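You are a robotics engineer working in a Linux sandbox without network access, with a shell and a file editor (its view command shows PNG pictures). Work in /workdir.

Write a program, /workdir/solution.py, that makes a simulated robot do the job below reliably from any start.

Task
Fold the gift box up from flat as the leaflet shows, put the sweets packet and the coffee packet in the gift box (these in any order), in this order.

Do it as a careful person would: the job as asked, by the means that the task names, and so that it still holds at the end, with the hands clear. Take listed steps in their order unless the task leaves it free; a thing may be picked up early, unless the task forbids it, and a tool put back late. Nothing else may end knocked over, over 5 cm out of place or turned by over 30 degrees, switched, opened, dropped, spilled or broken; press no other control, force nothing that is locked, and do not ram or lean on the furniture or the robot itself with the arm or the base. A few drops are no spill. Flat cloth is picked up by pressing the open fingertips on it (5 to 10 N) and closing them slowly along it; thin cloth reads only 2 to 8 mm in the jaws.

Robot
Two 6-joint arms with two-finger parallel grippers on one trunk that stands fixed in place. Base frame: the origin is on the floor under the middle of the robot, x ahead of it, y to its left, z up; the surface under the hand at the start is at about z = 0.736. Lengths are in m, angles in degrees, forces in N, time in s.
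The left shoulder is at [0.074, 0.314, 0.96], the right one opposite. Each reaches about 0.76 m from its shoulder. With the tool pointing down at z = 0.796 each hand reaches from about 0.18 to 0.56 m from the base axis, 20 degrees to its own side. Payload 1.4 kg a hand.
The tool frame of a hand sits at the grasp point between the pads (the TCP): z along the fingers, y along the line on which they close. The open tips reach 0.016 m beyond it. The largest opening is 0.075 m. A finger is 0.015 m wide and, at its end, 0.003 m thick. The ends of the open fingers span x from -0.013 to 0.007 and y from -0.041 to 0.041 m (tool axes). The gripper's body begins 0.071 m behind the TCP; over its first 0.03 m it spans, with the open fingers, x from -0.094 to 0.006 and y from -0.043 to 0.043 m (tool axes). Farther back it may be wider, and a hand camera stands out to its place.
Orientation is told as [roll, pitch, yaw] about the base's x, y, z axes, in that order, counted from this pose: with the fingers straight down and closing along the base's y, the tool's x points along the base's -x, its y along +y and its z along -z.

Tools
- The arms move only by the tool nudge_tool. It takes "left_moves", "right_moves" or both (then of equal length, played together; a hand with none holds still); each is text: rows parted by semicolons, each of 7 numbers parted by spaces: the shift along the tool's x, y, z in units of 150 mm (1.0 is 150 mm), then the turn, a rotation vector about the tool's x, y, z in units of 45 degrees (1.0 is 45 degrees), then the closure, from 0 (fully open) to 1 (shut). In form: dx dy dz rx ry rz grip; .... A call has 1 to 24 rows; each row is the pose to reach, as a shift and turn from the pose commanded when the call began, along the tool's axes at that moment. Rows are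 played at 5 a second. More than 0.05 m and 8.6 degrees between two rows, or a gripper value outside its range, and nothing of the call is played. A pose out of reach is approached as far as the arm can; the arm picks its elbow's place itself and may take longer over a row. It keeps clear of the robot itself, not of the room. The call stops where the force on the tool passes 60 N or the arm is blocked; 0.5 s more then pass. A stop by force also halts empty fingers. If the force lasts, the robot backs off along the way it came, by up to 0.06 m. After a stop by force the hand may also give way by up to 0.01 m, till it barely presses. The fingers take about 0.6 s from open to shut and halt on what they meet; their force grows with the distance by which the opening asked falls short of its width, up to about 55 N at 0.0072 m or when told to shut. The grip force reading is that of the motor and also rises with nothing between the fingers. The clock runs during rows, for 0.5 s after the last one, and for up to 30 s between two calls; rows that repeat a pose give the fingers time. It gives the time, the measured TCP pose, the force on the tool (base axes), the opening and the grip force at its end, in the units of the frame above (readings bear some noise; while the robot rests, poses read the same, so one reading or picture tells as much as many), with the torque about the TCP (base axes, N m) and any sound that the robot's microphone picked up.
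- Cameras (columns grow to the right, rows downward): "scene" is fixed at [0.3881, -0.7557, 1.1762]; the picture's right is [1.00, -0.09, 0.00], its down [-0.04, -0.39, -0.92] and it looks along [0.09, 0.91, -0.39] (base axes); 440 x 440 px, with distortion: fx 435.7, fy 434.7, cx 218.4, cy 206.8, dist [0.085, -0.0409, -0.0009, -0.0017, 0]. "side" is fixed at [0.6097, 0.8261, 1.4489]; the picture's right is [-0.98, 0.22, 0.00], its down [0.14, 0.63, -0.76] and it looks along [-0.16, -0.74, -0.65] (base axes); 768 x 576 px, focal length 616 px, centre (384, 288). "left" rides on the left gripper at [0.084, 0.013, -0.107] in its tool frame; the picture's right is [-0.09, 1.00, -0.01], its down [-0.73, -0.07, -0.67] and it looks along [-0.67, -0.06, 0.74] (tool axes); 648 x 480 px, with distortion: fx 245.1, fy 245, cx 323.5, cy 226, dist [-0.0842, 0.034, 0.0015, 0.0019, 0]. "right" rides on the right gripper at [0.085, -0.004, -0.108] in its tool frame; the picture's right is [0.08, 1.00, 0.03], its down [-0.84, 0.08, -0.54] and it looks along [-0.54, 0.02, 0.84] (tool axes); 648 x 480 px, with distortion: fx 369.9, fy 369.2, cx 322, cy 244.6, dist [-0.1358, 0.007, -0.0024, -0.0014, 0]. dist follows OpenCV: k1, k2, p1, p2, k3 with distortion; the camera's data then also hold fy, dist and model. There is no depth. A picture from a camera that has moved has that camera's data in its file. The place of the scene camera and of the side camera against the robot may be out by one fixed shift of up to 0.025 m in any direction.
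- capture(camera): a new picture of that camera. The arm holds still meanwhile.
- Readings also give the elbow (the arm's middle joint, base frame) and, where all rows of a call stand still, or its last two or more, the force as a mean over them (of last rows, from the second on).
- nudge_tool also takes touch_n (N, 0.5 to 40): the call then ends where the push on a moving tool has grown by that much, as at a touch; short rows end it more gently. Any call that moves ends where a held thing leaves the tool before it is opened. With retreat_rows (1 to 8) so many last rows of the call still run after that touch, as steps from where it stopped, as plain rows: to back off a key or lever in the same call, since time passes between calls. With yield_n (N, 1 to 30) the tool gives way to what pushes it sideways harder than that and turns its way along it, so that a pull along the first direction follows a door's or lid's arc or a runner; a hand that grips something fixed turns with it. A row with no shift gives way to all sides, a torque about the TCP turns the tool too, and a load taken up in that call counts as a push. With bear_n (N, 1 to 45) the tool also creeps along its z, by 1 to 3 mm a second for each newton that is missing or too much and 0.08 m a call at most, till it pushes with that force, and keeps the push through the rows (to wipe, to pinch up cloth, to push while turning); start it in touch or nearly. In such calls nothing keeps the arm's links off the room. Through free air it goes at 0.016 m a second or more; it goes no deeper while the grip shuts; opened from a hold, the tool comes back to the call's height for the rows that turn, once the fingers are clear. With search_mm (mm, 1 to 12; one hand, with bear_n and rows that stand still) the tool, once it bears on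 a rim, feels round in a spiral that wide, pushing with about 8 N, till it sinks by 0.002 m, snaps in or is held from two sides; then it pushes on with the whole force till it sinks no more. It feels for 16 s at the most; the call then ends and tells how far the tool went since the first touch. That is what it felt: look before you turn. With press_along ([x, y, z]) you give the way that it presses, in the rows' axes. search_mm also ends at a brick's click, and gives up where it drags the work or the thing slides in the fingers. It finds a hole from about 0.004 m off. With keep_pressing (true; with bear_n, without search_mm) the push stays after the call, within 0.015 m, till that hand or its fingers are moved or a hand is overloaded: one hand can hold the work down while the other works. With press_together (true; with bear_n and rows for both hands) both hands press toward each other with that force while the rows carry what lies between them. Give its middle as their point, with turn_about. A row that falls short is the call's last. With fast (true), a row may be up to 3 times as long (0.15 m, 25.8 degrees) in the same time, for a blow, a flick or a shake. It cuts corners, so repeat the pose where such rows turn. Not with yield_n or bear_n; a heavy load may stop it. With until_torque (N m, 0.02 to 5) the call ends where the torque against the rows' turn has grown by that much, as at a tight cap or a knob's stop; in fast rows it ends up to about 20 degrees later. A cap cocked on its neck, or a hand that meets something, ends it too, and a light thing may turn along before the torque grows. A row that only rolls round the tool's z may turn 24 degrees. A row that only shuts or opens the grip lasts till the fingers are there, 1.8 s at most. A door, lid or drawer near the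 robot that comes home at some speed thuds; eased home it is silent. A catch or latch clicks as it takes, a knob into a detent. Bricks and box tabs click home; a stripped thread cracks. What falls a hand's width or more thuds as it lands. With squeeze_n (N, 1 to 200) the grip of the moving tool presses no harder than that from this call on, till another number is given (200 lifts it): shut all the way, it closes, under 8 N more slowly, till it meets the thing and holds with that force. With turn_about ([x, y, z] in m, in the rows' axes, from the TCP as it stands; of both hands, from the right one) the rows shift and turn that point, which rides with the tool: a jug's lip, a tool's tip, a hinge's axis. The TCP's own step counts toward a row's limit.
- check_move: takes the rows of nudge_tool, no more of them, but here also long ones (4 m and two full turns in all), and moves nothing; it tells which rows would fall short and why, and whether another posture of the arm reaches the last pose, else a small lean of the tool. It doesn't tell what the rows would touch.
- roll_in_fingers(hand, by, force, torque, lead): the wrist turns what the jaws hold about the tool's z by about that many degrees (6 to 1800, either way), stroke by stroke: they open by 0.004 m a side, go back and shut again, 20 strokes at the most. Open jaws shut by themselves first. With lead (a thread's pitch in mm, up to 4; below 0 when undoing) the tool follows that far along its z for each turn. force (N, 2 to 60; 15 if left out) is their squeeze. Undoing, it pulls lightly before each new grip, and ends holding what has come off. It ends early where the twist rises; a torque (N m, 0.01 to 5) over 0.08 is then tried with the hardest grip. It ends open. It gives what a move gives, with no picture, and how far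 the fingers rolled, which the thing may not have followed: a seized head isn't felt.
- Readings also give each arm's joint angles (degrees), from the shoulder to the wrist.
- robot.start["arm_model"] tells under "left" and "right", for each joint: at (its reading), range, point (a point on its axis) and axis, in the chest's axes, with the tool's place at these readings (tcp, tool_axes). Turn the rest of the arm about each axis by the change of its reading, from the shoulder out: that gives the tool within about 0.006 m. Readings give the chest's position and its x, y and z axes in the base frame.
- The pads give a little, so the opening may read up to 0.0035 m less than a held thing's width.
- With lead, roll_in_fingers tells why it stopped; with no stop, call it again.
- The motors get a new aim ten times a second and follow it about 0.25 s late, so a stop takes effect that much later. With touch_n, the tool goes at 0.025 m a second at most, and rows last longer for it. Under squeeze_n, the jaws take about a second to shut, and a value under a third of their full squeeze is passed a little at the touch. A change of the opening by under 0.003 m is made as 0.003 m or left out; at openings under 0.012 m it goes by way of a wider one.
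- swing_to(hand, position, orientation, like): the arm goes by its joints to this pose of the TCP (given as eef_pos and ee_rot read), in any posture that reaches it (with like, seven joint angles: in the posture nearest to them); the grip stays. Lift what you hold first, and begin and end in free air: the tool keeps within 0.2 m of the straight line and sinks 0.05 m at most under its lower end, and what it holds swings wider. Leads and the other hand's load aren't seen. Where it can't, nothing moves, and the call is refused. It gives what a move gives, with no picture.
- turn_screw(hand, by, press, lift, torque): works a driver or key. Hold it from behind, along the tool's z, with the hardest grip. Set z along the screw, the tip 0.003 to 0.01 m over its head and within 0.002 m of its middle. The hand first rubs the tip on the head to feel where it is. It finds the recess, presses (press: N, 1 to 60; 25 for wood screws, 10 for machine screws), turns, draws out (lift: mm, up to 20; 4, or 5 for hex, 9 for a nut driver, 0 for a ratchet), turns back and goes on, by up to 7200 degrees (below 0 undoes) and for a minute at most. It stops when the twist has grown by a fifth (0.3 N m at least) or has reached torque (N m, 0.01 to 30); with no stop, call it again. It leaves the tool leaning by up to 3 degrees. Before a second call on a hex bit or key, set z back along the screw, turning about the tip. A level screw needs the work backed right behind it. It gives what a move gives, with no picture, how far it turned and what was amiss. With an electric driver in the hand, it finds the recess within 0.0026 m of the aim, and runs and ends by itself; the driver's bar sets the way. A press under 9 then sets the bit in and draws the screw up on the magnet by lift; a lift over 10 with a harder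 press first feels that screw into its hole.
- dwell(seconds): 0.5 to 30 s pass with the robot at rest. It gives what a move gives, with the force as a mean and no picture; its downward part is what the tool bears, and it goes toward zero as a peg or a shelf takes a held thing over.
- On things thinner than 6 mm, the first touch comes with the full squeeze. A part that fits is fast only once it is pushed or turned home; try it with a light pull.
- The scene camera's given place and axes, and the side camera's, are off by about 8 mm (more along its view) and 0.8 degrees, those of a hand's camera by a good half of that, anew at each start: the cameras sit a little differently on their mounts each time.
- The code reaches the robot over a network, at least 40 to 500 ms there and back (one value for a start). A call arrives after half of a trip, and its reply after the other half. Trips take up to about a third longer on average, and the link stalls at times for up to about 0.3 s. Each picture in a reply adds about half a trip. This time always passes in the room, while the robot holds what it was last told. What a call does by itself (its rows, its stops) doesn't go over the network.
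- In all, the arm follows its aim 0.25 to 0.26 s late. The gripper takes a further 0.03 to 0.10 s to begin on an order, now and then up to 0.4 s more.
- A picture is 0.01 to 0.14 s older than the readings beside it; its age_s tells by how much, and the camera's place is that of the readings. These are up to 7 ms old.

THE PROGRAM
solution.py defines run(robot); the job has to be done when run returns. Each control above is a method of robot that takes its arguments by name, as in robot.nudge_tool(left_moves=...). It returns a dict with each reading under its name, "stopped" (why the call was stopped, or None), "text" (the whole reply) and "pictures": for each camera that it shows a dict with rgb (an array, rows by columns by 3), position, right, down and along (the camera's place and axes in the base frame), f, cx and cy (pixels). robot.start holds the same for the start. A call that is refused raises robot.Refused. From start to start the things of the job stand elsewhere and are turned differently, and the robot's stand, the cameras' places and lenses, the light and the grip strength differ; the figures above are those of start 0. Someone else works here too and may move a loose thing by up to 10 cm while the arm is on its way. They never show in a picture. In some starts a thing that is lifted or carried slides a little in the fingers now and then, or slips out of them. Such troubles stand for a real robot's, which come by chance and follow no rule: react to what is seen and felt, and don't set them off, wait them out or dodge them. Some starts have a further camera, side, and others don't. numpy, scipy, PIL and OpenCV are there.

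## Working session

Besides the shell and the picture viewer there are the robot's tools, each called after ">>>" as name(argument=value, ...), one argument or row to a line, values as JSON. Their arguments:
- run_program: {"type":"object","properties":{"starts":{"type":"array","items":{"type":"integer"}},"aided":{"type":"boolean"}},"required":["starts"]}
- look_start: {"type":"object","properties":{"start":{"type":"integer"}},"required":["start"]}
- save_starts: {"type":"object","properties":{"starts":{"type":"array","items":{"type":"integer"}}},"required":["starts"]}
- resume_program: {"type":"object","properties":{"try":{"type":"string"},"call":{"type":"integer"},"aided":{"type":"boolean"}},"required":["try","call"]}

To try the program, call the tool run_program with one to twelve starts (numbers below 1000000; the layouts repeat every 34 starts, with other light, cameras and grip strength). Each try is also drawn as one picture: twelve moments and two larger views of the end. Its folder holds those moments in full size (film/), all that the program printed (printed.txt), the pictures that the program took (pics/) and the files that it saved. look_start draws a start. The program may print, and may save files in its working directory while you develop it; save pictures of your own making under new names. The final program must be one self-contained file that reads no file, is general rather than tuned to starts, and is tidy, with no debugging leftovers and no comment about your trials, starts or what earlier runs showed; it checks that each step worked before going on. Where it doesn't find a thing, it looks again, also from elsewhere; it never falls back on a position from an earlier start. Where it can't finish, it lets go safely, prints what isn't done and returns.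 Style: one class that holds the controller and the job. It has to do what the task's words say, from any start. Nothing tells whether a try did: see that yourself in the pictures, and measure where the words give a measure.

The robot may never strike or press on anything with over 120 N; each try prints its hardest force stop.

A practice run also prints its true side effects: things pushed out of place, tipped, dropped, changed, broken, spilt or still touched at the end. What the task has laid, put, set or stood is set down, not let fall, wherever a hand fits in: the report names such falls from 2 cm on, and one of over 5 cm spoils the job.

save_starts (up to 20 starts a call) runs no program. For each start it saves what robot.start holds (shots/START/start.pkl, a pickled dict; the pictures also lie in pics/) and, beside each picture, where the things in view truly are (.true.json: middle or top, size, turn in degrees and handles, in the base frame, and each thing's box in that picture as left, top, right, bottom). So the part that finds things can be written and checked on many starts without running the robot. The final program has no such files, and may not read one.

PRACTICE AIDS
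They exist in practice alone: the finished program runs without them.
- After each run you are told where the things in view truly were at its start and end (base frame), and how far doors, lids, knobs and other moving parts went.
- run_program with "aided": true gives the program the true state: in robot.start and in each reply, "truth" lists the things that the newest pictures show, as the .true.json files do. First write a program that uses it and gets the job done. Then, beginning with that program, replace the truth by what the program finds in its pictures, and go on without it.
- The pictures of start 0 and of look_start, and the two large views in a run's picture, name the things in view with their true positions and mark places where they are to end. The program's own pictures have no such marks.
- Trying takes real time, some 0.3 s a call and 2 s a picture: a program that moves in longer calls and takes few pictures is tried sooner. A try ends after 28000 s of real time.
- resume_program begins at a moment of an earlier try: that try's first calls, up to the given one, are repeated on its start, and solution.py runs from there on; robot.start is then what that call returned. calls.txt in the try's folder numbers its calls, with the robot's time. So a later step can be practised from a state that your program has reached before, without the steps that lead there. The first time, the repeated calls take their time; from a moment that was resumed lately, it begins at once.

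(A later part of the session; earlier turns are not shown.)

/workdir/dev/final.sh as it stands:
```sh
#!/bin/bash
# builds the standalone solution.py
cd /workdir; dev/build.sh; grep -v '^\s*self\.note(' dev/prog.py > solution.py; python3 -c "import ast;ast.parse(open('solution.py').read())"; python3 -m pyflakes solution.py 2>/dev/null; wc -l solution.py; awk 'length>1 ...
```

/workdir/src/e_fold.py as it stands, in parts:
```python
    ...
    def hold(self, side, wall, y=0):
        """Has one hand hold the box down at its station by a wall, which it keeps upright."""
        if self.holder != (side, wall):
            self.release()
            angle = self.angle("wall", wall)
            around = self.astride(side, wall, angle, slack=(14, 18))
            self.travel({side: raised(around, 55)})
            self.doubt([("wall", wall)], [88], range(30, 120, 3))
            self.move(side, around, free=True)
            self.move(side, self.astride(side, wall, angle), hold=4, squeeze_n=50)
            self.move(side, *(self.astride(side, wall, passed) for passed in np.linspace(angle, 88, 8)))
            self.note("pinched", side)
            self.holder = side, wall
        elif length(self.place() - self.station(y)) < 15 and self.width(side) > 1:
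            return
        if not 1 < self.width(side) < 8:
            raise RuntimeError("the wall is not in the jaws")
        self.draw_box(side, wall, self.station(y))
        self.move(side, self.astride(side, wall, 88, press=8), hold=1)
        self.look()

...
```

>>> resume_program(
  try="149_start206",
  call=273,
  aided=true,
)

```text
start 206: the program ran to its end; ended at 416 s after 4 calls; force stops 0; side effects: none; picture: runs/151_start206/film.png
truly, at the start (base frame, m): gift box middle [0.471, -0.083, 0.737], turned -72.0 degrees; sweets packet middle [0.425, 0.223, 0.752], turned 111.0 degrees; gift box inside top [0.475, -0.081, 0.739], turned -72.0 degrees; coffee packet middle [0.516, -0.419, 0.752], turned -49.0 degrees; gift box left front ear middle [0.34, 0.017, 0.737], turned to 0.0 degrees (shut 90.0, open 0.0); gift box left inner wall middle [0.41, 0.11, 0.737], turned to 0.0 degrees (shut 90.0, open 0.0); gift box left wall top middle [0.419, 0.079, 0.737], turned to 0.0 degrees (shut 90.0, open 0.0); gift box left outer wall middle [0.429, 0.049, 0.737], turned to 0.0 degrees (shut 90.0, open 0.0); gift box front wall middle [0.38, -0.112, 0.737], turned to 0.0 degrees (shut 90.0, open 0.0); gift box left back ear middle [0.52, 0.074, 0.737], turned to 0.0 degrees (shut 90.0, open 0.0); gift box back wall middle [0.562, -0.053, 0.737], turned to 0.0 degrees (shut 90.0, open 0.0); gift box right front ear middle [0.422, -0.239, 0.737], turned to 0.0 degrees (shut 90.0, open 0.0); gift box right outer wall middle [0.513, -0.214, 0.737], turned to 0.0 degrees (shut 90.0, open 0.0); gift box right wall top middle [0.522, -0.244, 0.737], turned to 0.0 degrees (shut 90.0, open 0.0); gift box right inner wall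 middle [0.532, -0.275, 0.737], turned to 0.0 degrees (shut 90.0, open 0.0)
truly, at the end (base frame, m): gift box middle [0.429, -0.008, 0.737], turned -91.0 degrees; sweets packet middle [0.489, 0.402, 0.752], turned -179.0 degrees; gift box inside top [0.433, -0.008, 0.739], turned -91.0 degrees; coffee packet middle [0.516, -0.419, 0.752], turned -49.0 degrees; gift box left back ear middle [0.484, 0.096, 0.776], turned to 91.2 degrees (shut 90.0, open 0.0); gift box back wall middle [0.509, -0.009, 0.763], turned to 62.3 degrees (shut 90.0, open 0.0); gift box left front ear middle [0.392, 0.102, 0.766], turned to 82.7 degrees (shut 90.0, open 0.0); gift box left outer wall middle [0.431, 0.13, 0.737], turned to 0.0 degrees (shut 90.0, open 0.0); gift box left wall top middle [0.432, 0.162, 0.737], turned to -0.0 degrees (shut 90.0, open 0.0); gift box front wall middle [0.361, -0.007, 0.766], turned to 87.3 degrees (shut 90.0, open 0.0); gift box right inner wall middle [0.425, -0.209, 0.737], turned to 0.0 degrees (shut 90.0, open 0.0); gift box right front ear middle [0.389, -0.113, 0.766], turned to 87.5 degrees (shut 90.0, open 0.0); gift box right wall top middle [0.426, -0.178, 0.737], turned to -0.0 degrees (shut 90.0, open 0.0); gift box right back ear middle [0.506, -0.144, 0.762], turned to 0.3 degrees (shut 90.0, open 0.0); gift box right outer wall middle [0.427, -0.145, 0.737], turned to 0.2 degrees (shut 90.0, open 0.0); gift box left inner wall middle [0.432, 0.194, 0.737], turned to -0.0 degrees (shut 90.0, open 0.0)
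truly, parts that move: gift box left front ear turns from 90 (shut) to 0 (open) degrees: 0 at the start, -27.8 to 143.7 on the way, 82.7 at the end; gift box left inner wall turns from 90 (shut) to 0 (open) degrees: 0 at the start, 0 to 0 on the way, -0 at the end; gift box left wall top turns from 90 (shut) to 0 (open) degrees: 0 at the start, 0 to 0 on the way, -0 at the end; gift box left outer wall turns from 90 (shut) to 0 (open) degrees: 0 at the start, 0 to 0.3 on the way, 0 at the end; gift box front wall turns from 90 (shut) to 0 (open) degrees: 0 at the start, -0.1 to 148.5 on the way, 87.3 at the end; gift box left back ear turns from 90 (shut) to 0 (open) degrees: 0 at the start, 0 to 158.8 on the way, 91.2 at the end; gift box back wall turns from 90 (shut) to 0 (open) degrees: 0 at the start, 0 to 113.3 on the way, 62.3 at the end; gift box right front ear turns from 90 (shut) to 0 (open) degrees: 0 at the start, -27.8 to 151.8 on the way, 87.5 at the end
{'left_eef_pos': [0.5181, 0.042, 0.8401], 'left_ee_rot': [-5.6, -22.7, -87.5], 'left_width': 0.045, 'left_force': [-6.2, 3.3, -0.4]}
gift box [0.429, -0.008, 0.737] -91.0 None
gift box back wall [0.509, -0.009, 0.763] None 62.3
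```

```bash
cd /workdir && cp tmp/cand_149.py solution.py; d=$(ls runs | tail -1); python - <<EOF
import cv2,glob,numpy as np
a=cv2.imread(glob.glob('runs/$d/pics/*_scene.png')[0])[130:370,110:350]; b=cv2.imread(glob.glob('runs/$d/pics/*_left.png')[0])
cv2.imwrite('tmp/m.png',np.hstack([cv2.resize(a,(480,480),interpolation=cv2.INTER_CUBIC),b]))
EOF
```

```text
(no output)
```

View /workdir/tmp/m.png

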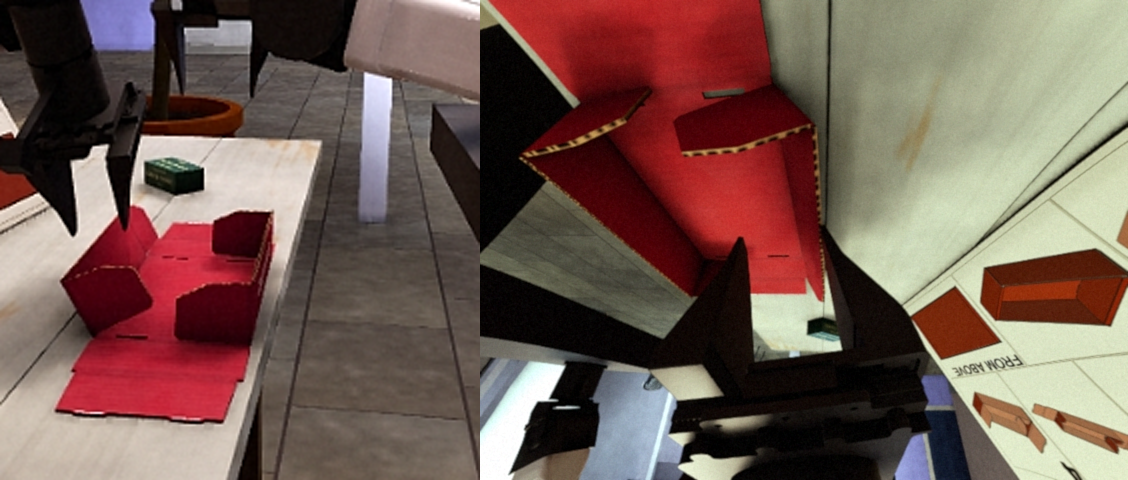

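```bash
cd /workdir && sed -i 's/slack=(14, 18))/slack=(24, 18))/' src/e_fold.py && dev/final.sh; diff solution.py tmp/cand_149.py; cp solution.py tmp/cand_152.py
```

```text
1644 solution.py
1364c1364
<             around = self.astride(side, wall, angle, slack=(24, 18))
---
>             around = self.astride(side, wall, angle, slack=(14, 18))
```

>>> run_program(
  starts=[216,217,218,219,220,221,222,224,225,226,227,240],
)

```text
start 216: the program ran to its end; ended at 1006 s after 660 calls; force stops 0; side effects: none; picture: runs/152_start216/film.png
truly, at the start (base frame, m): gift box middle [0.429, -0.135, 0.736], turned -115.0 degrees; sweets packet middle [0.39, 0.258, 0.748], turned -81.0 degrees; gift box inside top [0.432, -0.137, 0.737], turned -115.0 degrees; coffee packet middle [0.4, -0.447, 0.753], turned -7.0 degrees; gift box right inner wall middle [0.342, -0.317, 0.736], turned to 0.0 degrees (shut 90.0, open 0.0); gift box right wall top middle [0.356, -0.288, 0.736], turned to 0.0 degrees (shut 90.0, open 0.0); gift box right outer wall middle [0.37, -0.259, 0.736], turned to 0.0 degrees (shut 90.0, open 0.0); gift box right back ear middle [0.456, -0.297, 0.736], turned to 0.0 degrees (shut 90.0, open 0.0); gift box right front ear middle [0.286, -0.216, 0.736], turned to 0.0 degrees (shut 90.0, open 0.0)
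truly, at the end (base frame, m): gift box middle [0.396, -0.005, 0.736], turned -90.0 degrees; sweets packet middle [0.392, 0.04, 0.751], turned 0.0 degrees; gift box inside top [0.4, -0.005, 0.737], turned -90.0 degrees; coffee packet middle [0.393, -0.048, 0.755], turned 0.0 degrees; gift box right wall top middle [0.396, -0.11, 0.794], turned to 89.3 degrees (shut 90.0, open 0.0); gift box left wall top middle [0.397, 0.101, 0.794], turned to 91.1 degrees (shut 90.0, open 0.0); gift box right outer wall middle [0.396, -0.113, 0.765], turned to 89.5 degrees (shut 90.0, open 0.0); gift box left outer wall middle [0.397, 0.104, 0.765], turned to 89.5 degrees (shut 90.0, open 0.0); gift box right inner wall middle [0.396, -0.106, 0.765], turned to 90.0 degrees (shut 90.0, open 0.0); gift box right front ear middle [0.359, -0.11, 0.764], turned to 89.6 degrees (shut 90.0, open 0.0); gift box right back ear middle [0.433, -0.11, 0.764], turned to 89.6 degrees (shut 90.0, open 0.0); gift box left inner wall middle [0.397, 0.097, 0.765], turned to 88.2 degrees (shut 90.0, open 0.0); gift box left back ear middle [0.434, 0.1, 0.764], turned to 89.6 degrees (shut 90.0, open 0.0); gift box left front ear middle [0.36, 0.101, 0.764], turned to 89.6 degrees (shut 90.0, open 0.0); gift box front wall middle [0.329, -0.004, 0.765], turned to 89.4 degrees (shut 90.0, open 0.0); gift box back wall middle [0.463, -0.005, 0.765], turned to 89.3 degrees (shut 90.0, open 0.0)
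truly, parts that move: gift box right inner wall turns from 90 (shut) to 0 (open) degrees: 0 at the start, 0 to 108.1 on the way, 90 at the end; gift box right wall top turns from 90 (shut) to 0 (open) degrees: 0 at the start, 0 to 98.8 on the way, 89.3 at the end; gift box right outer wall turns from 90 (shut) to 0 (open) degrees: 0 at the start, 0 to 90 on the way, 89.5 at the end; gift box right back ear turns from 90 (shut) to 0 (open) degrees: 0 at the start, 0 to 155.2 on the way, 89.6 at the end; gift box right front ear turns from 90 (shut) to 0 (open) degrees: 0 at the start, -6.5 to 147.4 on the way, 89.6 at the end; gift box left front ear turns from 90 (shut) to 0 (open) degrees: 0 at the start, -6.5 to 151.2 on the way, 89.6 at the end; gift box front wall turns from 90 (shut) to 0 (open) degrees: 0 at the start, 0 to 140.6 on the way, 89.4 at the end; gift box left outer wall turns from 90 (shut) to 0 (open) degrees: 0 at the start, 0 to 90.4 on the way, 89.5 at the end
The box is folded and both packets are in it.

start 217: the program ran to its end; ended at 1156 s after 666 calls; force stops 0; side effects: none; picture: runs/152_start217/film.png
truly, at the start (base frame, m): gift box middle [0.413, 0.05, 0.75], turned -40.0 degrees; sweets packet middle [0.377, 0.351, 0.765], turned -178.0 degrees; gift box inside top [0.416, 0.053, 0.752], turned -40.0 degrees; coffee packet middle [0.428, -0.286, 0.767], turned 20.0 degrees; gift box left wall top middle [0.284, 0.16, 0.75], turned to 0.0 degrees (shut 90.0, open 0.0); gift box left outer wall middle [0.309, 0.139, 0.75], turned to 0.0 degrees (shut 90.0, open 0.0); gift box left inner wall middle [0.26, 0.181, 0.75], turned to 0.0 degrees (shut 90.0, open 0.0); gift box left back ear middle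 [0.372, 0.209, 0.75], turned to 0.0 degrees (shut 90.0, open 0.0); gift box left front ear middle [0.25, 0.066, 0.75], turned to 0.0 degrees (shut 90.0, open 0.0); gift box back wall middle [0.475, 0.123, 0.75], turned to 0.0 degrees (shut 90.0, open 0.0); gift box front wall middle [0.351, -0.023, 0.75], turned to 0.0 degrees (shut 90.0, open 0.0); gift box right outer wall middle [0.518, -0.039, 0.75], turned to 0.0 degrees (shut 90.0, open 0.0); gift box right back ear middle [0.577, 0.035, 0.75], turned to 0.0 degrees (shut 90.0, open 0.0); gift box right front ear middle [0.455, -0.109, 0.75], turned to 0.0 degrees (shut 90.0, open 0.0); gift box right wall top middle [0.543, -0.06, 0.75], turned to 0.0 degrees (shut 90.0, open 0.0); gift box right inner wall middle [0.567, -0.08, 0.75], turned to 0.0 degrees (shut 90.0, open 0.0)
truly, at the end (base frame, m): gift box middle [0.373, -0.011, 0.75], turned -92.0 degrees; sweets packet middle [0.37, 0.039, 0.768], turned 178.0 degrees; coffee packet middle [0.364, -0.055, 0.77], turned -1.0 degrees; gift box right wall top middle [0.37, -0.116, 0.808], turned to 91.3 degrees (shut 90.0, open 0.0); gift box left wall top middle [0.377, 0.094, 0.808], turned to 91.4 degrees (shut 90.0, open 0.0); gift box right outer wall middle [0.37, -0.119, 0.779], turned to 89.5 degrees (shut 90.0, open 0.0); gift box left outer wall middle [0.377, 0.098, 0.779], turned to 89.5 degrees (shut 90.0, open 0.0); gift box right inner wall middle [0.37, -0.112, 0.779], turned to 88.0 degrees (shut 90.0, open 0.0); gift box left inner wall middle [0.377, 0.091, 0.779], turned to 87.9 degrees (shut 90.0, open 0.0); gift box right back ear middle [0.407, -0.117, 0.778], turned to 89.6 degrees (shut 90.0, open 0.0); gift box left front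 ear middle [0.34, 0.096, 0.778], turned to 89.6 degrees (shut 90.0, open 0.0); gift box left back ear middle [0.414, 0.093, 0.778], turned to 89.6 degrees (shut 90.0, open 0.0); gift box right front ear middle [0.333, -0.114, 0.778], turned to 89.6 degrees (shut 90.0, open 0.0); gift box back wall middle [0.44, -0.013, 0.779], turned to 89.2 degrees (shut 90.0, open 0.0); gift box front wall middle [0.307, -0.008, 0.779], turned to 89.4 degrees (shut 90.0, open 0.0); leaflet middle [0.798, 0.183, 0.881], turned -65.0 degrees
truly, parts that move: gift box left wall top turns from 90 (shut) to 0 (open) degrees: 0 at the start, 0 to 98.7 on the way, 91.4 at the end; gift box left outer wall turns from 90 (shut) to 0 (open) degrees: 0 at the start, -0.1 to 89.7 on the way, 89.5 at the end; gift box left inner wall turns from 90 (shut) to 0 (open) degrees: 0 at the start, 0 to 104.8 on the way, 87.9 at the end; gift box left back ear turns from 90 (shut) to 0 (open) degrees: 0 at the start, 0 to 159.6 on the way, 89.6 at the end; gift box left front ear turns from 90 (shut) to 0 (open) degrees: 0 at the start, -21.1 to 140.9 on the way, 89.6 at the end; gift box back wall turns from 90 (shut) to 0 (open) degrees: 0 at the start, 0 to 112.3 on the way, 89.2 at the end; gift box front wall turns from 90 (shut) to 0 (open) degrees: 0 at the start, 0 to 146.1 on the way, 89.4 at the end; gift box right outer wall turns from 90 (shut) to 0 (open) degrees: 0 at the start, 0 to 90.5 on the way, 89.5 at the end
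The box is folded and both packets are in it.

start 218: the program ran to its end; ended at 999 s after 672 calls; force stops 0; side effects: none; picture: runs/152_start218/film.png
truly, at the start (base frame, m): gift box middle [0.437, 0.045, 0.75], turned -106.0 degrees; sweets packet middle [0.256, 0.36, 0.763], turned -143.0 degrees; gift box inside top [0.441, 0.044, 0.752], turned -106.0 degrees; coffee packet middle [0.495, -0.343, 0.766], turned -29.0 degrees; gift box left front ear middle [0.383, 0.201, 0.75], turned to 0.0 degrees (shut 90.0, open 0.0); gift box front wall middle [0.345, 0.071, 0.75], turned to 0.0 degrees (shut 90.0, open 0.0); gift box left outer wall middle [0.474, 0.178, 0.75], turned to 0.0 degrees (shut 90.0, open 0.0); gift box left wall top middle [0.483, 0.209, 0.75], turned to 0.0 degrees (shut 90.0, open 0.0); gift box left inner wall middle [0.492, 0.24, 0.75], turned to 0.0 degrees (shut 90.0, open 0.0); gift box right front ear middle [0.31, -0.059, 0.75], turned to 0.0 degrees (shut 90.0, open 0.0); gift box left back ear middle [0.564, 0.15, 0.75], turned to 0.0 degrees (shut 90.0, open 0.0); gift box right outer wall middle [0.4, -0.087, 0.75], turned to 0.0 degrees (shut 90.0, open 0.0); gift box back wall middle [0.529, 0.02, 0.75], turned to 0.0 degrees (shut 90.0, open 0.0); gift box right wall top middle [0.391, -0.118, 0.75], turned to 0.0 degrees (shut 90.0, open 0.0); gift box right inner wall middle [0.383, -0.149, 0.75], turned to 0.0 degrees (shut 90.0, open 0.0); gift box right back ear middle [0.492, -0.11, 0.75], turned to 0.0 degrees (shut 90.0, open 0.0)
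truly, at the end (base frame, m): gift box middle [0.394, -0.006, 0.75], turned -90.0 degrees; sweets packet middle [0.39, 0.038, 0.766], turned 180.0 degrees; gift box inside top [0.398, -0.006, 0.752], turned -90.0 degrees; coffee packet middle [0.392, -0.05, 0.769], turned 1.0 degrees; gift box right wall top middle [0.395, -0.111, 0.808], turned to 89.0 degrees (shut 90.0, open 0.0); gift box left wall top middle [0.394, 0.099, 0.808], turned to 89.6 degrees (shut 90.0, open 0.0); gift box right outer wall middle [0.395, -0.115, 0.78], turned to 89.5 degrees (shut 90.0, open 0.0); gift box left outer wall middle [0.394, 0.102, 0.78], turned to 89.5 degrees (shut 90.0, open 0.0); gift box right inner wall middle [0.395, -0.108, 0.78], turned to 90.3 degrees (shut 90.0, open 0.0); gift box right front ear middle [0.358, -0.112, 0.778], turned to 89.6 degrees (shut 90.0, open 0.0); gift box left inner wall middle [0.394, 0.095, 0.78], turned to 89.7 degrees (shut 90.0, open 0.0); gift box right back ear middle [0.432, -0.111, 0.779], turned to 89.6 degrees (shut 90.0, open 0.0); gift box left back ear middle [0.431, 0.099, 0.779], turned to 89.6 degrees (shut 90.0, open 0.0); gift box left front ear middle [0.357, 0.099, 0.778], turned to 89.6 degrees (shut 90.0, open 0.0); gift box front wall middle [0.328, -0.007, 0.779], turned to 89.4 degrees (shut 90.0, open 0.0); gift box back wall middle [0.461, -0.006, 0.779], turned to 89.1 degrees (shut 90.0, open 0.0)
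truly, parts that move: gift box left front ear turns from 90 (shut) to 0 (open) degrees: 0 at the start, -23.1 to 141.6 on the way, 89.6 at the end; gift box front wall turns from 90 (shut) to 0 (open) degrees: 0 at the start, 0 to 146.6 on the way, 89.4 at the end; gift box left outer wall turns from 90 (shut) to 0 (open) degrees: 0 at the start, 0 to 90.4 on the way, 89.5 at the end; gift box left wall top turns from 90 (shut) to 0 (open) degrees: 0 at the start, 0 to 98.4 on the way, 89.6 at the end; gift box left inner wall turns from 90 (shut) to 0 (open) degrees: 0 at the start, 0 to 100 on the way, 89.7 at the end; gift box right front ear turns from 90 (shut) to 0 (open) degrees: 0 at the start, -23.1 to 148.3 on the way, 89.6 at the end; gift box left back ear turns from 90 (shut) to 0 (open) degrees: 0 at the start, 0 to 156.6 on the way, 89.6 at the end; gift box right outer wall turns from 90 (shut) to 0 (open) degrees: 0 at the start, 0 to 90.6 on the way, 89.5 at the end
The box is folded and both packets are in it.

start 219: the program ran to its end; ended at 1187 s after 645 calls; force stops 0; side effects: none; picture: runs/152_start219/film.png
truly, at the start (base frame, m): gift box middle [0.338, -0.063, 0.747], turned 111.0 degrees; sweets packet middle [0.514, 0.316, 0.76], turned -108.0 degrees; gift box inside top [0.334, -0.065, 0.748], turned 111.0 degrees; coffee packet middle [0.379, -0.345, 0.761], turned -175.0 degrees; gift box left back ear middle [0.298, -0.223, 0.747], turned to 0.0 degrees (shut 90.0, open 0.0); gift box left outer wall middle [0.387, -0.192, 0.747], turned to 0.0 degrees (shut 90.0, open 0.0); gift box left wall top middle [0.398, -0.222, 0.747], turned to 0.0 degrees (shut 90.0, open 0.0); gift box left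 inner wall middle [0.409, -0.252, 0.747], turned to 0.0 degrees (shut 90.0, open 0.0); gift box back wall middle [0.248, -0.097, 0.747], turned to 0.0 degrees (shut 90.0, open 0.0); gift box left front ear middle [0.474, -0.156, 0.747], turned to 0.0 degrees (shut 90.0, open 0.0); gift box front wall middle [0.427, -0.029, 0.747], turned to 0.0 degrees (shut 90.0, open 0.0); gift box right back ear middle [0.202, 0.029, 0.747], turned to 0.0 degrees (shut 90.0, open 0.0); gift box right outer wall middle [0.289, 0.065, 0.747], turned to 0.0 degrees (shut 90.0, open 0.0); gift box right inner wall middle [0.266, 0.125, 0.747], turned to 0.0 degrees (shut 90.0, open 0.0); gift box right wall top middle [0.278, 0.095, 0.747], turned to 0.0 degrees (shut 90.0, open 0.0); gift box right front ear middle [0.378, 0.096, 0.747], turned to 0.0 degrees (shut 90.0, open 0.0)
truly, at the end (base frame, m): gift box middle [0.382, 0.0, 0.747], turned 91.0 degrees; sweets packet middle [0.38, 0.046, 0.763], turned -179.0 degrees; gift box inside top [0.378, 0.0, 0.748], turned 91.0 degrees; coffee packet middle [0.379, -0.045, 0.764], turned -179.0 degrees; gift box left wall top middle [0.384, -0.105, 0.804], turned to 92.9 degrees (shut 90.0, open 0.0); gift box right wall top middle [0.381, 0.106, 0.804], turned to 94.0 degrees (shut 90.0, open 0.0); gift box left outer wall middle [0.384, -0.108, 0.776], turned to 89.5 degrees (shut 90.0, open 0.0); gift box right outer wall middle [0.381, 0.109, 0.776], turned to 89.5 degrees (shut 90.0, open 0.0); gift box left inner wall middle [0.384, -0.101, 0.776], turned to 86.4 degrees (shut 90.0, open 0.0); gift box left back ear middle [0.347, -0.105, 0.775], turned to 89.6 degrees (shut 90.0, open 0.0); gift box right inner wall middle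 [0.381, 0.102, 0.776], turned to 85.3 degrees (shut 90.0, open 0.0); gift box right front ear middle [0.418, 0.106, 0.775], turned to 89.6 degrees (shut 90.0, open 0.0); gift box left front ear middle [0.421, -0.104, 0.775], turned to 89.6 degrees (shut 90.0, open 0.0); gift box right back ear middle [0.344, 0.105, 0.775], turned to 89.6 degrees (shut 90.0, open 0.0); gift box back wall middle [0.315, -0.001, 0.776], turned to 89.4 degrees (shut 90.0, open 0.0); gift box front wall middle [0.449, 0.001, 0.776], turned to 89.3 degrees (shut 90.0, open 0.0)
truly, parts that move: gift box left back ear turns from 90 (shut) to 0 (open) degrees: 0 at the start, -22.3 to 156.2 on the way, 89.6 at the end; gift box left outer wall turns from 90 (shut) to 0 (open) degrees: 0 at the start, 0 to 90.4 on the way, 89.5 at the end; gift box left wall top turns from 90 (shut) to 0 (open) degrees: 0 at the start, 0 to 98.2 on the way, 92.9 at the end; gift box left inner wall turns from 90 (shut) to 0 (open) degrees: 0 at the start, 0 to 110 on the way, 86.4 at the end; gift box back wall turns from 90 (shut) to 0 (open) degrees: 0 at the start, 0 to 146.2 on the way, 89.4 at the end; gift box left front ear turns from 90 (shut) to 0 (open) degrees: 0 at the start, 0 to 156.7 on the way, 89.6 at the end; gift box front wall turns from 90 (shut) to 0 (open) degrees: 0 at the start, 0 to 114 on the way, 89.3 at the end; gift box right back ear turns from 90 (shut) to 0 (open) degrees: 0 at the start, -22.3 to 149.3 on the way, 89.6 at the end
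The box is folded and both packets are in it.

start 220: the program ran to its end; ended at 1000 s after 616 calls; force stops 0; side effects: none; picture: runs/152_start220/film.png
truly, at the start (base frame, m): gift box middle [0.425, -0.129, 0.738], turned -72.0 degrees; sweets packet middle [0.455, 0.266, 0.752], turned -27.0 degrees; gift box inside top [0.428, -0.128, 0.739], turned -72.0 degrees; coffee packet middle [0.431, -0.465, 0.754], turned 40.0 degrees; gift box right front ear middle [0.378, -0.286, 0.738], turned to 0.0 degrees (shut 90.0, open 0.0); gift box right inner wall middle [0.488, -0.32, 0.738], turned to 0.0 degrees (shut 90.0, open 0.0); gift box right wall top middle [0.478, -0.29, 0.738], turned to 0.0 degrees (shut 90.0, open 0.0); gift box left inner wall middle [0.361, 0.062, 0.738], turned to 0.0 degrees (shut 90.0, open 0.0); gift box right outer wall middle [0.468, -0.259, 0.738], turned to 0.0 degrees (shut 90.0, open 0.0); gift box front wall middle [0.334, -0.159, 0.738], turned to 0.0 degrees (shut 90.0, open 0.0); gift box left wall top middle [0.371, 0.032, 0.738], turned to 0.0 degrees (shut 90.0, open 0.0)
truly, at the end (base frame, m): gift box middle [0.387, -0.005, 0.737], turned -91.0 degrees; sweets packet middle [0.384, 0.042, 0.754], turned -1.0 degrees; gift box inside top [0.391, -0.005, 0.739], turned -91.0 degrees; coffee packet middle [0.378, -0.051, 0.756], turned 0.0 degrees; gift box right wall top middle [0.385, -0.11, 0.796], turned to 90.3 degrees (shut 90.0, open 0.0); gift box left wall top middle [0.388, 0.101, 0.796], turned to 87.6 degrees (shut 90.0, open 0.0); gift box right outer wall middle [0.385, -0.113, 0.767], turned to 89.5 degrees (shut 90.0, open 0.0); gift box left outer wall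 middle [0.388, 0.104, 0.767], turned to 89.5 degrees (shut 90.0, open 0.0); gift box right inner wall middle [0.386, -0.106, 0.767], turned to 89.0 degrees (shut 90.0, open 0.0); gift box left inner wall middle [0.388, 0.097, 0.767], turned to 91.6 degrees (shut 90.0, open 0.0); gift box right front ear middle [0.348, -0.109, 0.766], turned to 89.6 degrees (shut 90.0, open 0.0); gift box right back ear middle [0.423, -0.11, 0.766], turned to 89.6 degrees (shut 90.0, open 0.0); gift box left back ear middle [0.425, 0.1, 0.766], turned to 89.6 degrees (shut 90.0, open 0.0); gift box left front ear middle [0.351, 0.101, 0.766], turned to 89.6 degrees (shut 90.0, open 0.0); gift box front wall middle [0.32, -0.004, 0.767], turned to 89.4 degrees (shut 90.0, open 0.0); gift box back wall middle [0.454, -0.005, 0.767], turned to 89.3 degrees (shut 90.0, open 0.0)
truly, parts that move: gift box right front ear turns from 90 (shut) to 0 (open) degrees: 0 at the start, -23.2 to 145.2 on the way, 89.6 at the end; gift box right inner wall turns from 90 (shut) to 0 (open) degrees: 0 at the start, 0 to 108.6 on the way, 89 at the end; gift box right wall top turns from 90 (shut) to 0 (open) degrees: 0 at the start, 0 to 99.1 on the way, 90.3 at the end; gift box left inner wall turns from 90 (shut) to 0 (open) degrees: 0 at the start, 0 to 101 on the way, 91.6 at the end; gift box right outer wall turns from 90 (shut) to 0 (open) degrees: 0 at the start, 0 to 90.4 on the way, 89.5 at the end; gift box front wall turns from 90 (shut) to 0 (open) degrees: 0 at the start, 0 to 146.6 on the way, 89.4 at the end; gift box left wall top turns from 90 (shut) to 0 (open) degrees: 0 at the start, 0 to 98 on the way, 87.6 at the end; gift box left outer wall turns from 90 (shut) to 0 (open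) degrees: 0 at the start, 0 to 90.3 on the way, 89.5 at the end
Setback with raising the long walls: the wall has slipped out of the jaws
Setback with packing the packets: the coffee packet has slipped out
The box is folded and both packets are in it.

start 221: the program ran to its end; ended at 973 s after 649 calls; force stops 0; side effects: none; picture: runs/152_start221/film.png
truly, at the start (base frame, m): gift box middle [0.496, 0.061, 0.732], turned 125.0 degrees; sweets packet middle [0.575, 0.28, 0.746], turned -89.0 degrees; gift box inside top [0.492, 0.059, 0.733], turned 125.0 degrees; coffee packet middle [0.529, -0.42, 0.747], turned 41.0 degrees; gift box right inner wall middle [0.379, 0.226, 0.732], turned to 0.0 degrees (shut 90.0, open 0.0); gift box right wall top middle [0.397, 0.2, 0.732], turned to 0.0 degrees (shut 90.0, open 0.0); gift box right outer wall middle [0.416, 0.173, 0.732], turned to 0.0 degrees (shut 90.0, open 0.0); gift box right front ear middle [0.495, 0.226, 0.732], turned to 0.0 degrees (shut 90.0, open 0.0); gift box right back ear middle [0.341, 0.117, 0.732], turned to 0.0 degrees (shut 90.0, open 0.0)
truly, at the end (base frame, m): gift box middle [0.391, 0.0, 0.732], turned 88.0 degrees; sweets packet middle [0.384, 0.045, 0.749], turned -1.0 degrees; gift box inside top [0.387, 0.0, 0.733], turned 88.0 degrees; coffee packet middle [0.385, -0.046, 0.749], turned -2.0 degrees; gift box left wall top middle [0.387, -0.105, 0.79], turned to 87.5 degrees (shut 90.0, open 0.0); gift box right wall top middle [0.394, 0.105, 0.79], turned to 87.5 degrees (shut 90.0, open 0.0); gift box left outer wall middle [0.387, -0.109, 0.761], turned to 89.5 degrees (shut 90.0, open 0.0); gift box left inner wall middle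 [0.387, -0.101, 0.762], turned to 91.8 degrees (shut 90.0, open 0.0); gift box right outer wall middle [0.394, 0.108, 0.761], turned to 89.5 degrees (shut 90.0, open 0.0); gift box left front ear middle [0.424, -0.106, 0.76], turned to 89.6 degrees (shut 90.0, open 0.0); gift box left back ear middle [0.35, -0.104, 0.76], turned to 89.6 degrees (shut 90.0, open 0.0); gift box right inner wall middle [0.394, 0.101, 0.762], turned to 91.8 degrees (shut 90.0, open 0.0); gift box right back ear middle [0.357, 0.106, 0.76], turned to 89.6 degrees (shut 90.0, open 0.0); gift box right front ear middle [0.431, 0.104, 0.76], turned to 89.6 degrees (shut 90.0, open 0.0); gift box front wall middle [0.458, -0.002, 0.761], turned to 89.1 degrees (shut 90.0, open 0.0); gift box back wall middle [0.324, 0.002, 0.761], turned to 89.4 degrees (shut 90.0, open 0.0)
truly, parts that move: gift box right inner wall turns from 90 (shut) to 0 (open) degrees: 0 at the start, 0 to 108.7 on the way, 91.8 at the end; gift box right wall top turns from 90 (shut) to 0 (open) degrees: 0 at the start, 0 to 98.8 on the way, 87.5 at the end; gift box right outer wall turns from 90 (shut) to 0 (open) degrees: 0 at the start, 0 to 90.4 on the way, 89.5 at the end; gift box right front ear turns from 90 (shut) to 0 (open) degrees: 0 at the start, 0 to 155.9 on the way, 89.6 at the end; gift box right back ear turns from 90 (shut) to 0 (open) degrees: 0 at the start, -20.1 to 144.5 on the way, 89.6 at the end; gift box back wall turns from 90 (shut) to 0 (open) degrees: 0 at the start, 0 to 145.6 on the way, 89.4 at the end; gift box left back ear turns from 90 (shut) to 0 (open) degrees: 0 at the start, -20.1 to 147.4 on the way, 89.6 at the end; gift box left outer wall turns from 90 (shut) to 0 (open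) degrees: 0 at the start, -0.1 to 90 on the way, 89.5 at the end
The box is folded and both packets are in it.

start 222: the program ran to its end; ended at 878 s after 599 calls; force stops 0; side effects: none; picture: runs/152_start222/film.png
truly, at the start (base frame, m): gift box middle [0.383, -0.232, 0.746], turned -107.0 degrees; sweets packet middle [0.373, 0.129, 0.759], turned 161.0 degrees; gift box inside top [0.387, -0.234, 0.747], turned -107.0 degrees; coffee packet middle [0.458, -0.465, 0.761], turned -147.0 degrees; gift box left front ear middle [0.333, -0.076, 0.746], turned to 0.0 degrees (shut 90.0, open 0.0); gift box left wall top middle [0.433, -0.07, 0.746], turned to 0.0 degrees (shut 90.0, open 0.0); gift box left inner wall middle [0.442, -0.039, 0.746], turned to 0.0 degrees (shut 90.0, open 0.0); gift box left outer wall middle [0.424, -0.101, 0.746], turned to 0.0 degrees (shut 90.0, open 0.0); gift box front wall middle [0.292, -0.204, 0.746], turned to 0.0 degrees (shut 90.0, open 0.0); gift box right inner wall middle [0.325, -0.425, 0.746], turned to 0.0 degrees (shut 90.0, open 0.0); gift box left back ear middle [0.513, -0.131, 0.746], turned to 0.0 degrees (shut 90.0, open 0.0); gift box right wall top middle [0.334, -0.395, 0.746], turned to 0.0 degrees (shut 90.0, open 0.0); gift box right front ear middle [0.254, -0.334, 0.746], turned to 0.0 degrees (shut 90.0, open 0.0); gift box right outer wall middle [0.343, -0.364, 0.746], turned to 0.0 degrees (shut 90.0, open 0.0); gift box back wall middle [0.475, -0.26, 0.746], turned to 0.0 degrees (shut 90.0, open 0.0); gift box right back ear middle [0.434, -0.389, 0.746], turned to 0.0 degrees (shut 90.0, open 0.0)
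truly, at the end (base frame, m): gift box middle [0.385, -0.01, 0.746], turned -92.0 degrees; sweets packet middle [0.386, 0.035, 0.762], turned 180.0 degrees; gift box inside top [0.389, -0.01, 0.747], turned -92.0 degrees; coffee packet middle [0.381, -0.057, 0.764], turned 177.0 degrees; gift box left wall top middle [0.388, 0.095, 0.804], turned to 88.2 degrees (shut 90.0, open 0.0); gift box right wall top middle [0.381, -0.115, 0.803], turned to 92.3 degrees (shut 90.0, open 0.0); gift box left outer wall middle [0.388, 0.098, 0.775], turned to 89.5 degrees (shut 90.0, open 0.0); gift box left inner wall middle [0.388, 0.091, 0.775], turned to 91.1 degrees (shut 90.0, open 0.0); gift box right outer wall middle [0.381, -0.118, 0.775], turned to 89.5 degrees (shut 90.0, open 0.0); gift box left back ear middle [0.425, 0.094, 0.774], turned to 89.6 degrees (shut 90.0, open 0.0); gift box left front ear middle [0.351, 0.096, 0.774], turned to 89.6 degrees (shut 90.0, open 0.0); gift box right inner wall middle [0.381, -0.111, 0.775], turned to 87.0 degrees (shut 90.0, open 0.0); gift box right back ear middle [0.418, -0.116, 0.774], turned to 89.6 degrees (shut 90.0, open 0.0); gift box right front ear middle [0.344, -0.114, 0.774], turned to 89.6 degrees (shut 90.0, open 0.0); gift box back wall middle [0.451, -0.012, 0.775], turned to 89.3 degrees (shut 90.0, open 0.0); gift box front wall middle [0.318, -0.008, 0.775], turned to 89.4 degrees (shut 90.0, open 0.0)
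truly, parts that move: gift box left front ear turns from 90 (shut) to 0 (open) degrees: 0 at the start, -18.5 to 145.6 on the way, 89.6 at the end; gift box left wall top turns from 90 (shut) to 0 (open) degrees: 0 at the start, 0 to 99.8 on the way, 88.2 at the end; gift box left inner wall turns from 90 (shut) to 0 (open) degrees: 0 at the start, 0 to 99.1 on the way, 91.1 at the end; gift box left outer wall turns from 90 (shut) to 0 (open) degrees: 0 at the start, 0 to 90.4 on the way, 89.5 at the end; gift box front wall turns from 90 (shut) to 0 (open) degrees: 0 at the start, 0 to 145.1 on the way, 89.4 at the end; gift box right inner wall turns from 90 (shut) to 0 (open) degrees: 0 at the start, 0 to 105.9 on the way, 87 at the end; gift box left back ear turns from 90 (shut) to 0 (open) degrees: 0 at the start, 0 to 165.9 on the way, 89.6 at the end; gift box right wall top turns from 90 (shut) to 0 (open) degrees: 0 at the start, 0 to 98.3 on the way, 92.3 at the end
The box is folded and both packets are in it.

start 224: the program ran to its end; ended at 1095 s after 694 calls; force stops 0; side effects: none; picture: runs/152_start224/film.png
truly, at the start (base frame, m): gift box middle [0.456, -0.147, 0.736], turned -112.0 degrees; sweets packet middle [0.537, 0.13, 0.749], turned -17.0 degrees; gift box inside top [0.459, -0.148, 0.738], turned -112.0 degrees; coffee packet middle [0.274, -0.425, 0.752], turned -147.0 degrees; gift box right front ear middle [0.318, -0.236, 0.736], turned to 0.0 degrees (shut 90.0, open 0.0); gift box right outer wall middle [0.404, -0.274, 0.736], turned to 0.0 degrees (shut 90.0, open 0.0); gift box right wall top middle [0.392, -0.304, 0.736], turned to 0.0 degrees (shut 90.0, open 0.0); gift box right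 inner wall middle [0.38, -0.334, 0.736], turned to 0.0 degrees (shut 90.0, open 0.0); gift box front wall middle [0.367, -0.111, 0.736], turned to 0.0 degrees (shut 90.0, open 0.0); gift box right back ear middle [0.493, -0.307, 0.736], turned to 0.0 degrees (shut 90.0, open 0.0); gift box back wall middle [0.544, -0.182, 0.736], turned to 0.0 degrees (shut 90.0, open 0.0); gift box left front ear middle [0.419, 0.014, 0.736], turned to 0.0 degrees (shut 90.0, open 0.0); gift box left outer wall middle [0.507, -0.019, 0.736], turned to 0.0 degrees (shut 90.0, open 0.0); gift box left wall top middle [0.519, 0.011, 0.736], turned to 0.0 degrees (shut 90.0, open 0.0); gift box left back ear middle [0.593, -0.057, 0.736], turned to 0.0 degrees (shut 90.0, open 0.0)
truly, at the end (base frame, m): gift box middle [0.38, -0.003, 0.736], turned -90.0 degrees; sweets packet middle [0.373, 0.045, 0.752], turned -1.0 degrees; gift box inside top [0.384, -0.003, 0.738], turned -90.0 degrees; coffee packet middle [0.377, -0.047, 0.755], turned 180.0 degrees; gift box right wall top middle [0.381, -0.108, 0.794], turned to 84.2 degrees (shut 90.0, open 0.0); gift box left wall top middle [0.379, 0.103, 0.794], turned to 91.4 degrees (shut 90.0, open 0.0); gift box right outer wall middle [0.381, -0.111, 0.765], turned to 89.5 degrees (shut 90.0, open 0.0); gift box left outer wall middle [0.379, 0.106, 0.765], turned to 89.5 degrees (shut 90.0, open 0.0); gift box right inner wall middle [0.381, -0.104, 0.766], turned to 95.0 degrees (shut 90.0, open 0.0); gift box right back ear middle [0.418, -0.108, 0.764], turned to 89.6 degrees (shut 90.0, open 0.0); gift box left inner wall middle [0.379, 0.099, 0.765], turned to 87.9 degrees (shut 90.0, open 0.0); gift box right front ear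 middle [0.344, -0.108, 0.764], turned to 89.6 degrees (shut 90.0, open 0.0); gift box left back ear middle [0.417, 0.103, 0.764], turned to 89.6 degrees (shut 90.0, open 0.0); gift box left front ear middle [0.342, 0.102, 0.764], turned to 89.6 degrees (shut 90.0, open 0.0); gift box back wall middle [0.447, -0.002, 0.765], turned to 89.2 degrees (shut 90.0, open 0.0); gift box front wall middle [0.313, -0.003, 0.765], turned to 89.4 degrees (shut 90.0, open 0.0)
truly, parts that move: gift box right front ear turns from 90 (shut) to 0 (open) degrees: 0 at the start, -23.6 to 146.1 on the way, 89.6 at the end; gift box right outer wall turns from 90 (shut) to 0 (open) degrees: 0 at the start, -0.1 to 90 on the way, 89.5 at the end; gift box right wall top turns from 90 (shut) to 0 (open) degrees: 0 at the start, 0 to 99 on the way, 84.2 at the end; gift box right inner wall turns from 90 (shut) to 0 (open) degrees: 0 at the start, 0 to 108.6 on the way, 95 at the end; gift box front wall turns from 90 (shut) to 0 (open) degrees: 0 at the start, 0 to 146.7 on the way, 89.4 at the end; gift box right back ear turns from 90 (shut) to 0 (open) degrees: 0 at the start, 0 to 154.7 on the way, 89.6 at the end; gift box back wall turns from 90 (shut) to 0 (open) degrees: 0 at the start, 0 to 113.9 on the way, 89.2 at the end; gift box left front ear turns from 90 (shut) to 0 (open) degrees: 0 at the start, -23.6 to 143.1 on the way, 89.6 at the end
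The box is folded and both packets are in it.

start 225: the program ran to its end; ended at 925 s after 544 calls; force stops 0; side effects: none; picture: runs/152_start225/film.png
truly, at the start (base frame, m): gift box middle [0.479, 0.035, 0.739], turned 140.0 degrees; sweets packet middle [0.489, 0.367, 0.752], turned 110.0 degrees; gift box inside top [0.476, 0.032, 0.741], turned 140.0 degrees; coffee packet middle [0.596, -0.278, 0.755], turned -77.0 degrees; gift box right front ear middle [0.437, 0.194, 0.739], turned to 0.0 degrees (shut 90.0, open 0.0); gift box right inner wall middle [0.325, 0.165, 0.739], turned to 0.0 degrees (shut 90.0, open 0.0)
truly, at the end (base frame, m): gift box middle [0.376, -0.005, 0.739], turned 90.0 degrees; sweets packet middle [0.376, 0.043, 0.755], turned -179.0 degrees; gift box inside top [0.372, -0.005, 0.741], turned 90.0 degrees; coffee packet middle [0.377, -0.052, 0.758], turned -179.0 degrees; gift box left wall top middle [0.377, -0.11, 0.797], turned to 89.9 degrees (shut 90.0, open 0.0); gift box right wall top middle [0.375, 0.101, 0.797], turned to 92.0 degrees (shut 90.0, open 0.0); gift box left outer wall middle [0.377, -0.113, 0.768], turned to 89.5 degrees (shut 90.0, open 0.0); gift box right outer wall middle [0.375, 0.104, 0.768], turned to 89.5 degrees (shut 90.0, open 0.0); gift box left inner wall middle [0.377, -0.106, 0.769], turned to 89.4 degrees (shut 90.0, open 0.0); gift box right inner wall middle [0.375, 0.097, 0.768], turned to 87.3 degrees (shut 90.0, open 0.0); gift box right front ear middle [0.413, 0.101, 0.767], turned to 89.6 degrees (shut 90.0, open 0.0); gift box left back ear middle [0.34, -0.11, 0.767], turned to 89.6 degrees (shut 90.0, open 0.0); gift box left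 front ear middle [0.414, -0.109, 0.767], turned to 89.6 degrees (shut 90.0, open 0.0); gift box right back ear middle [0.338, 0.1, 0.767], turned to 89.6 degrees (shut 90.0, open 0.0); gift box back wall middle [0.309, -0.005, 0.768], turned to 89.4 degrees (shut 90.0, open 0.0); gift box front wall middle [0.443, -0.004, 0.768], turned to 89.1 degrees (shut 90.0, open 0.0)
truly, parts that move: gift box right front ear turns from 90 (shut) to 0 (open) degrees: 0 at the start, 0 to 159.6 on the way, 89.6 at the end; gift box right inner wall turns from 90 (shut) to 0 (open) degrees: 0 at the start, 0 to 108.3 on the way, 87.3 at the end; gift box right outer wall turns from 90 (shut) to 0 (open) degrees: 0 at the start, -0.2 to 90.4 on the way, 89.5 at the end; gift box back wall turns from 90 (shut) to 0 (open) degrees: 0 at the start, 0 to 146.9 on the way, 89.4 at the end; gift box right wall top turns from 90 (shut) to 0 (open) degrees: 0 at the start, 0 to 99.4 on the way, 92 at the end; gift box left back ear turns from 90 (shut) to 0 (open) degrees: 0 at the start, -24.1 to 145.5 on the way, 89.6 at the end; gift box right back ear turns from 90 (shut) to 0 (open) degrees: 0 at the start, -24.1 to 144.6 on the way, 89.6 at the end; gift box front wall turns from 90 (shut) to 0 (open) degrees: 0 at the start, 0 to 113.6 on the way, 89.1 at the end
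The box is folded and both packets are in it.

start 226: the program ran to its end; ended at 954 s after 668 calls; force stops 0; side effects: none; picture: runs/152_start226/film.png
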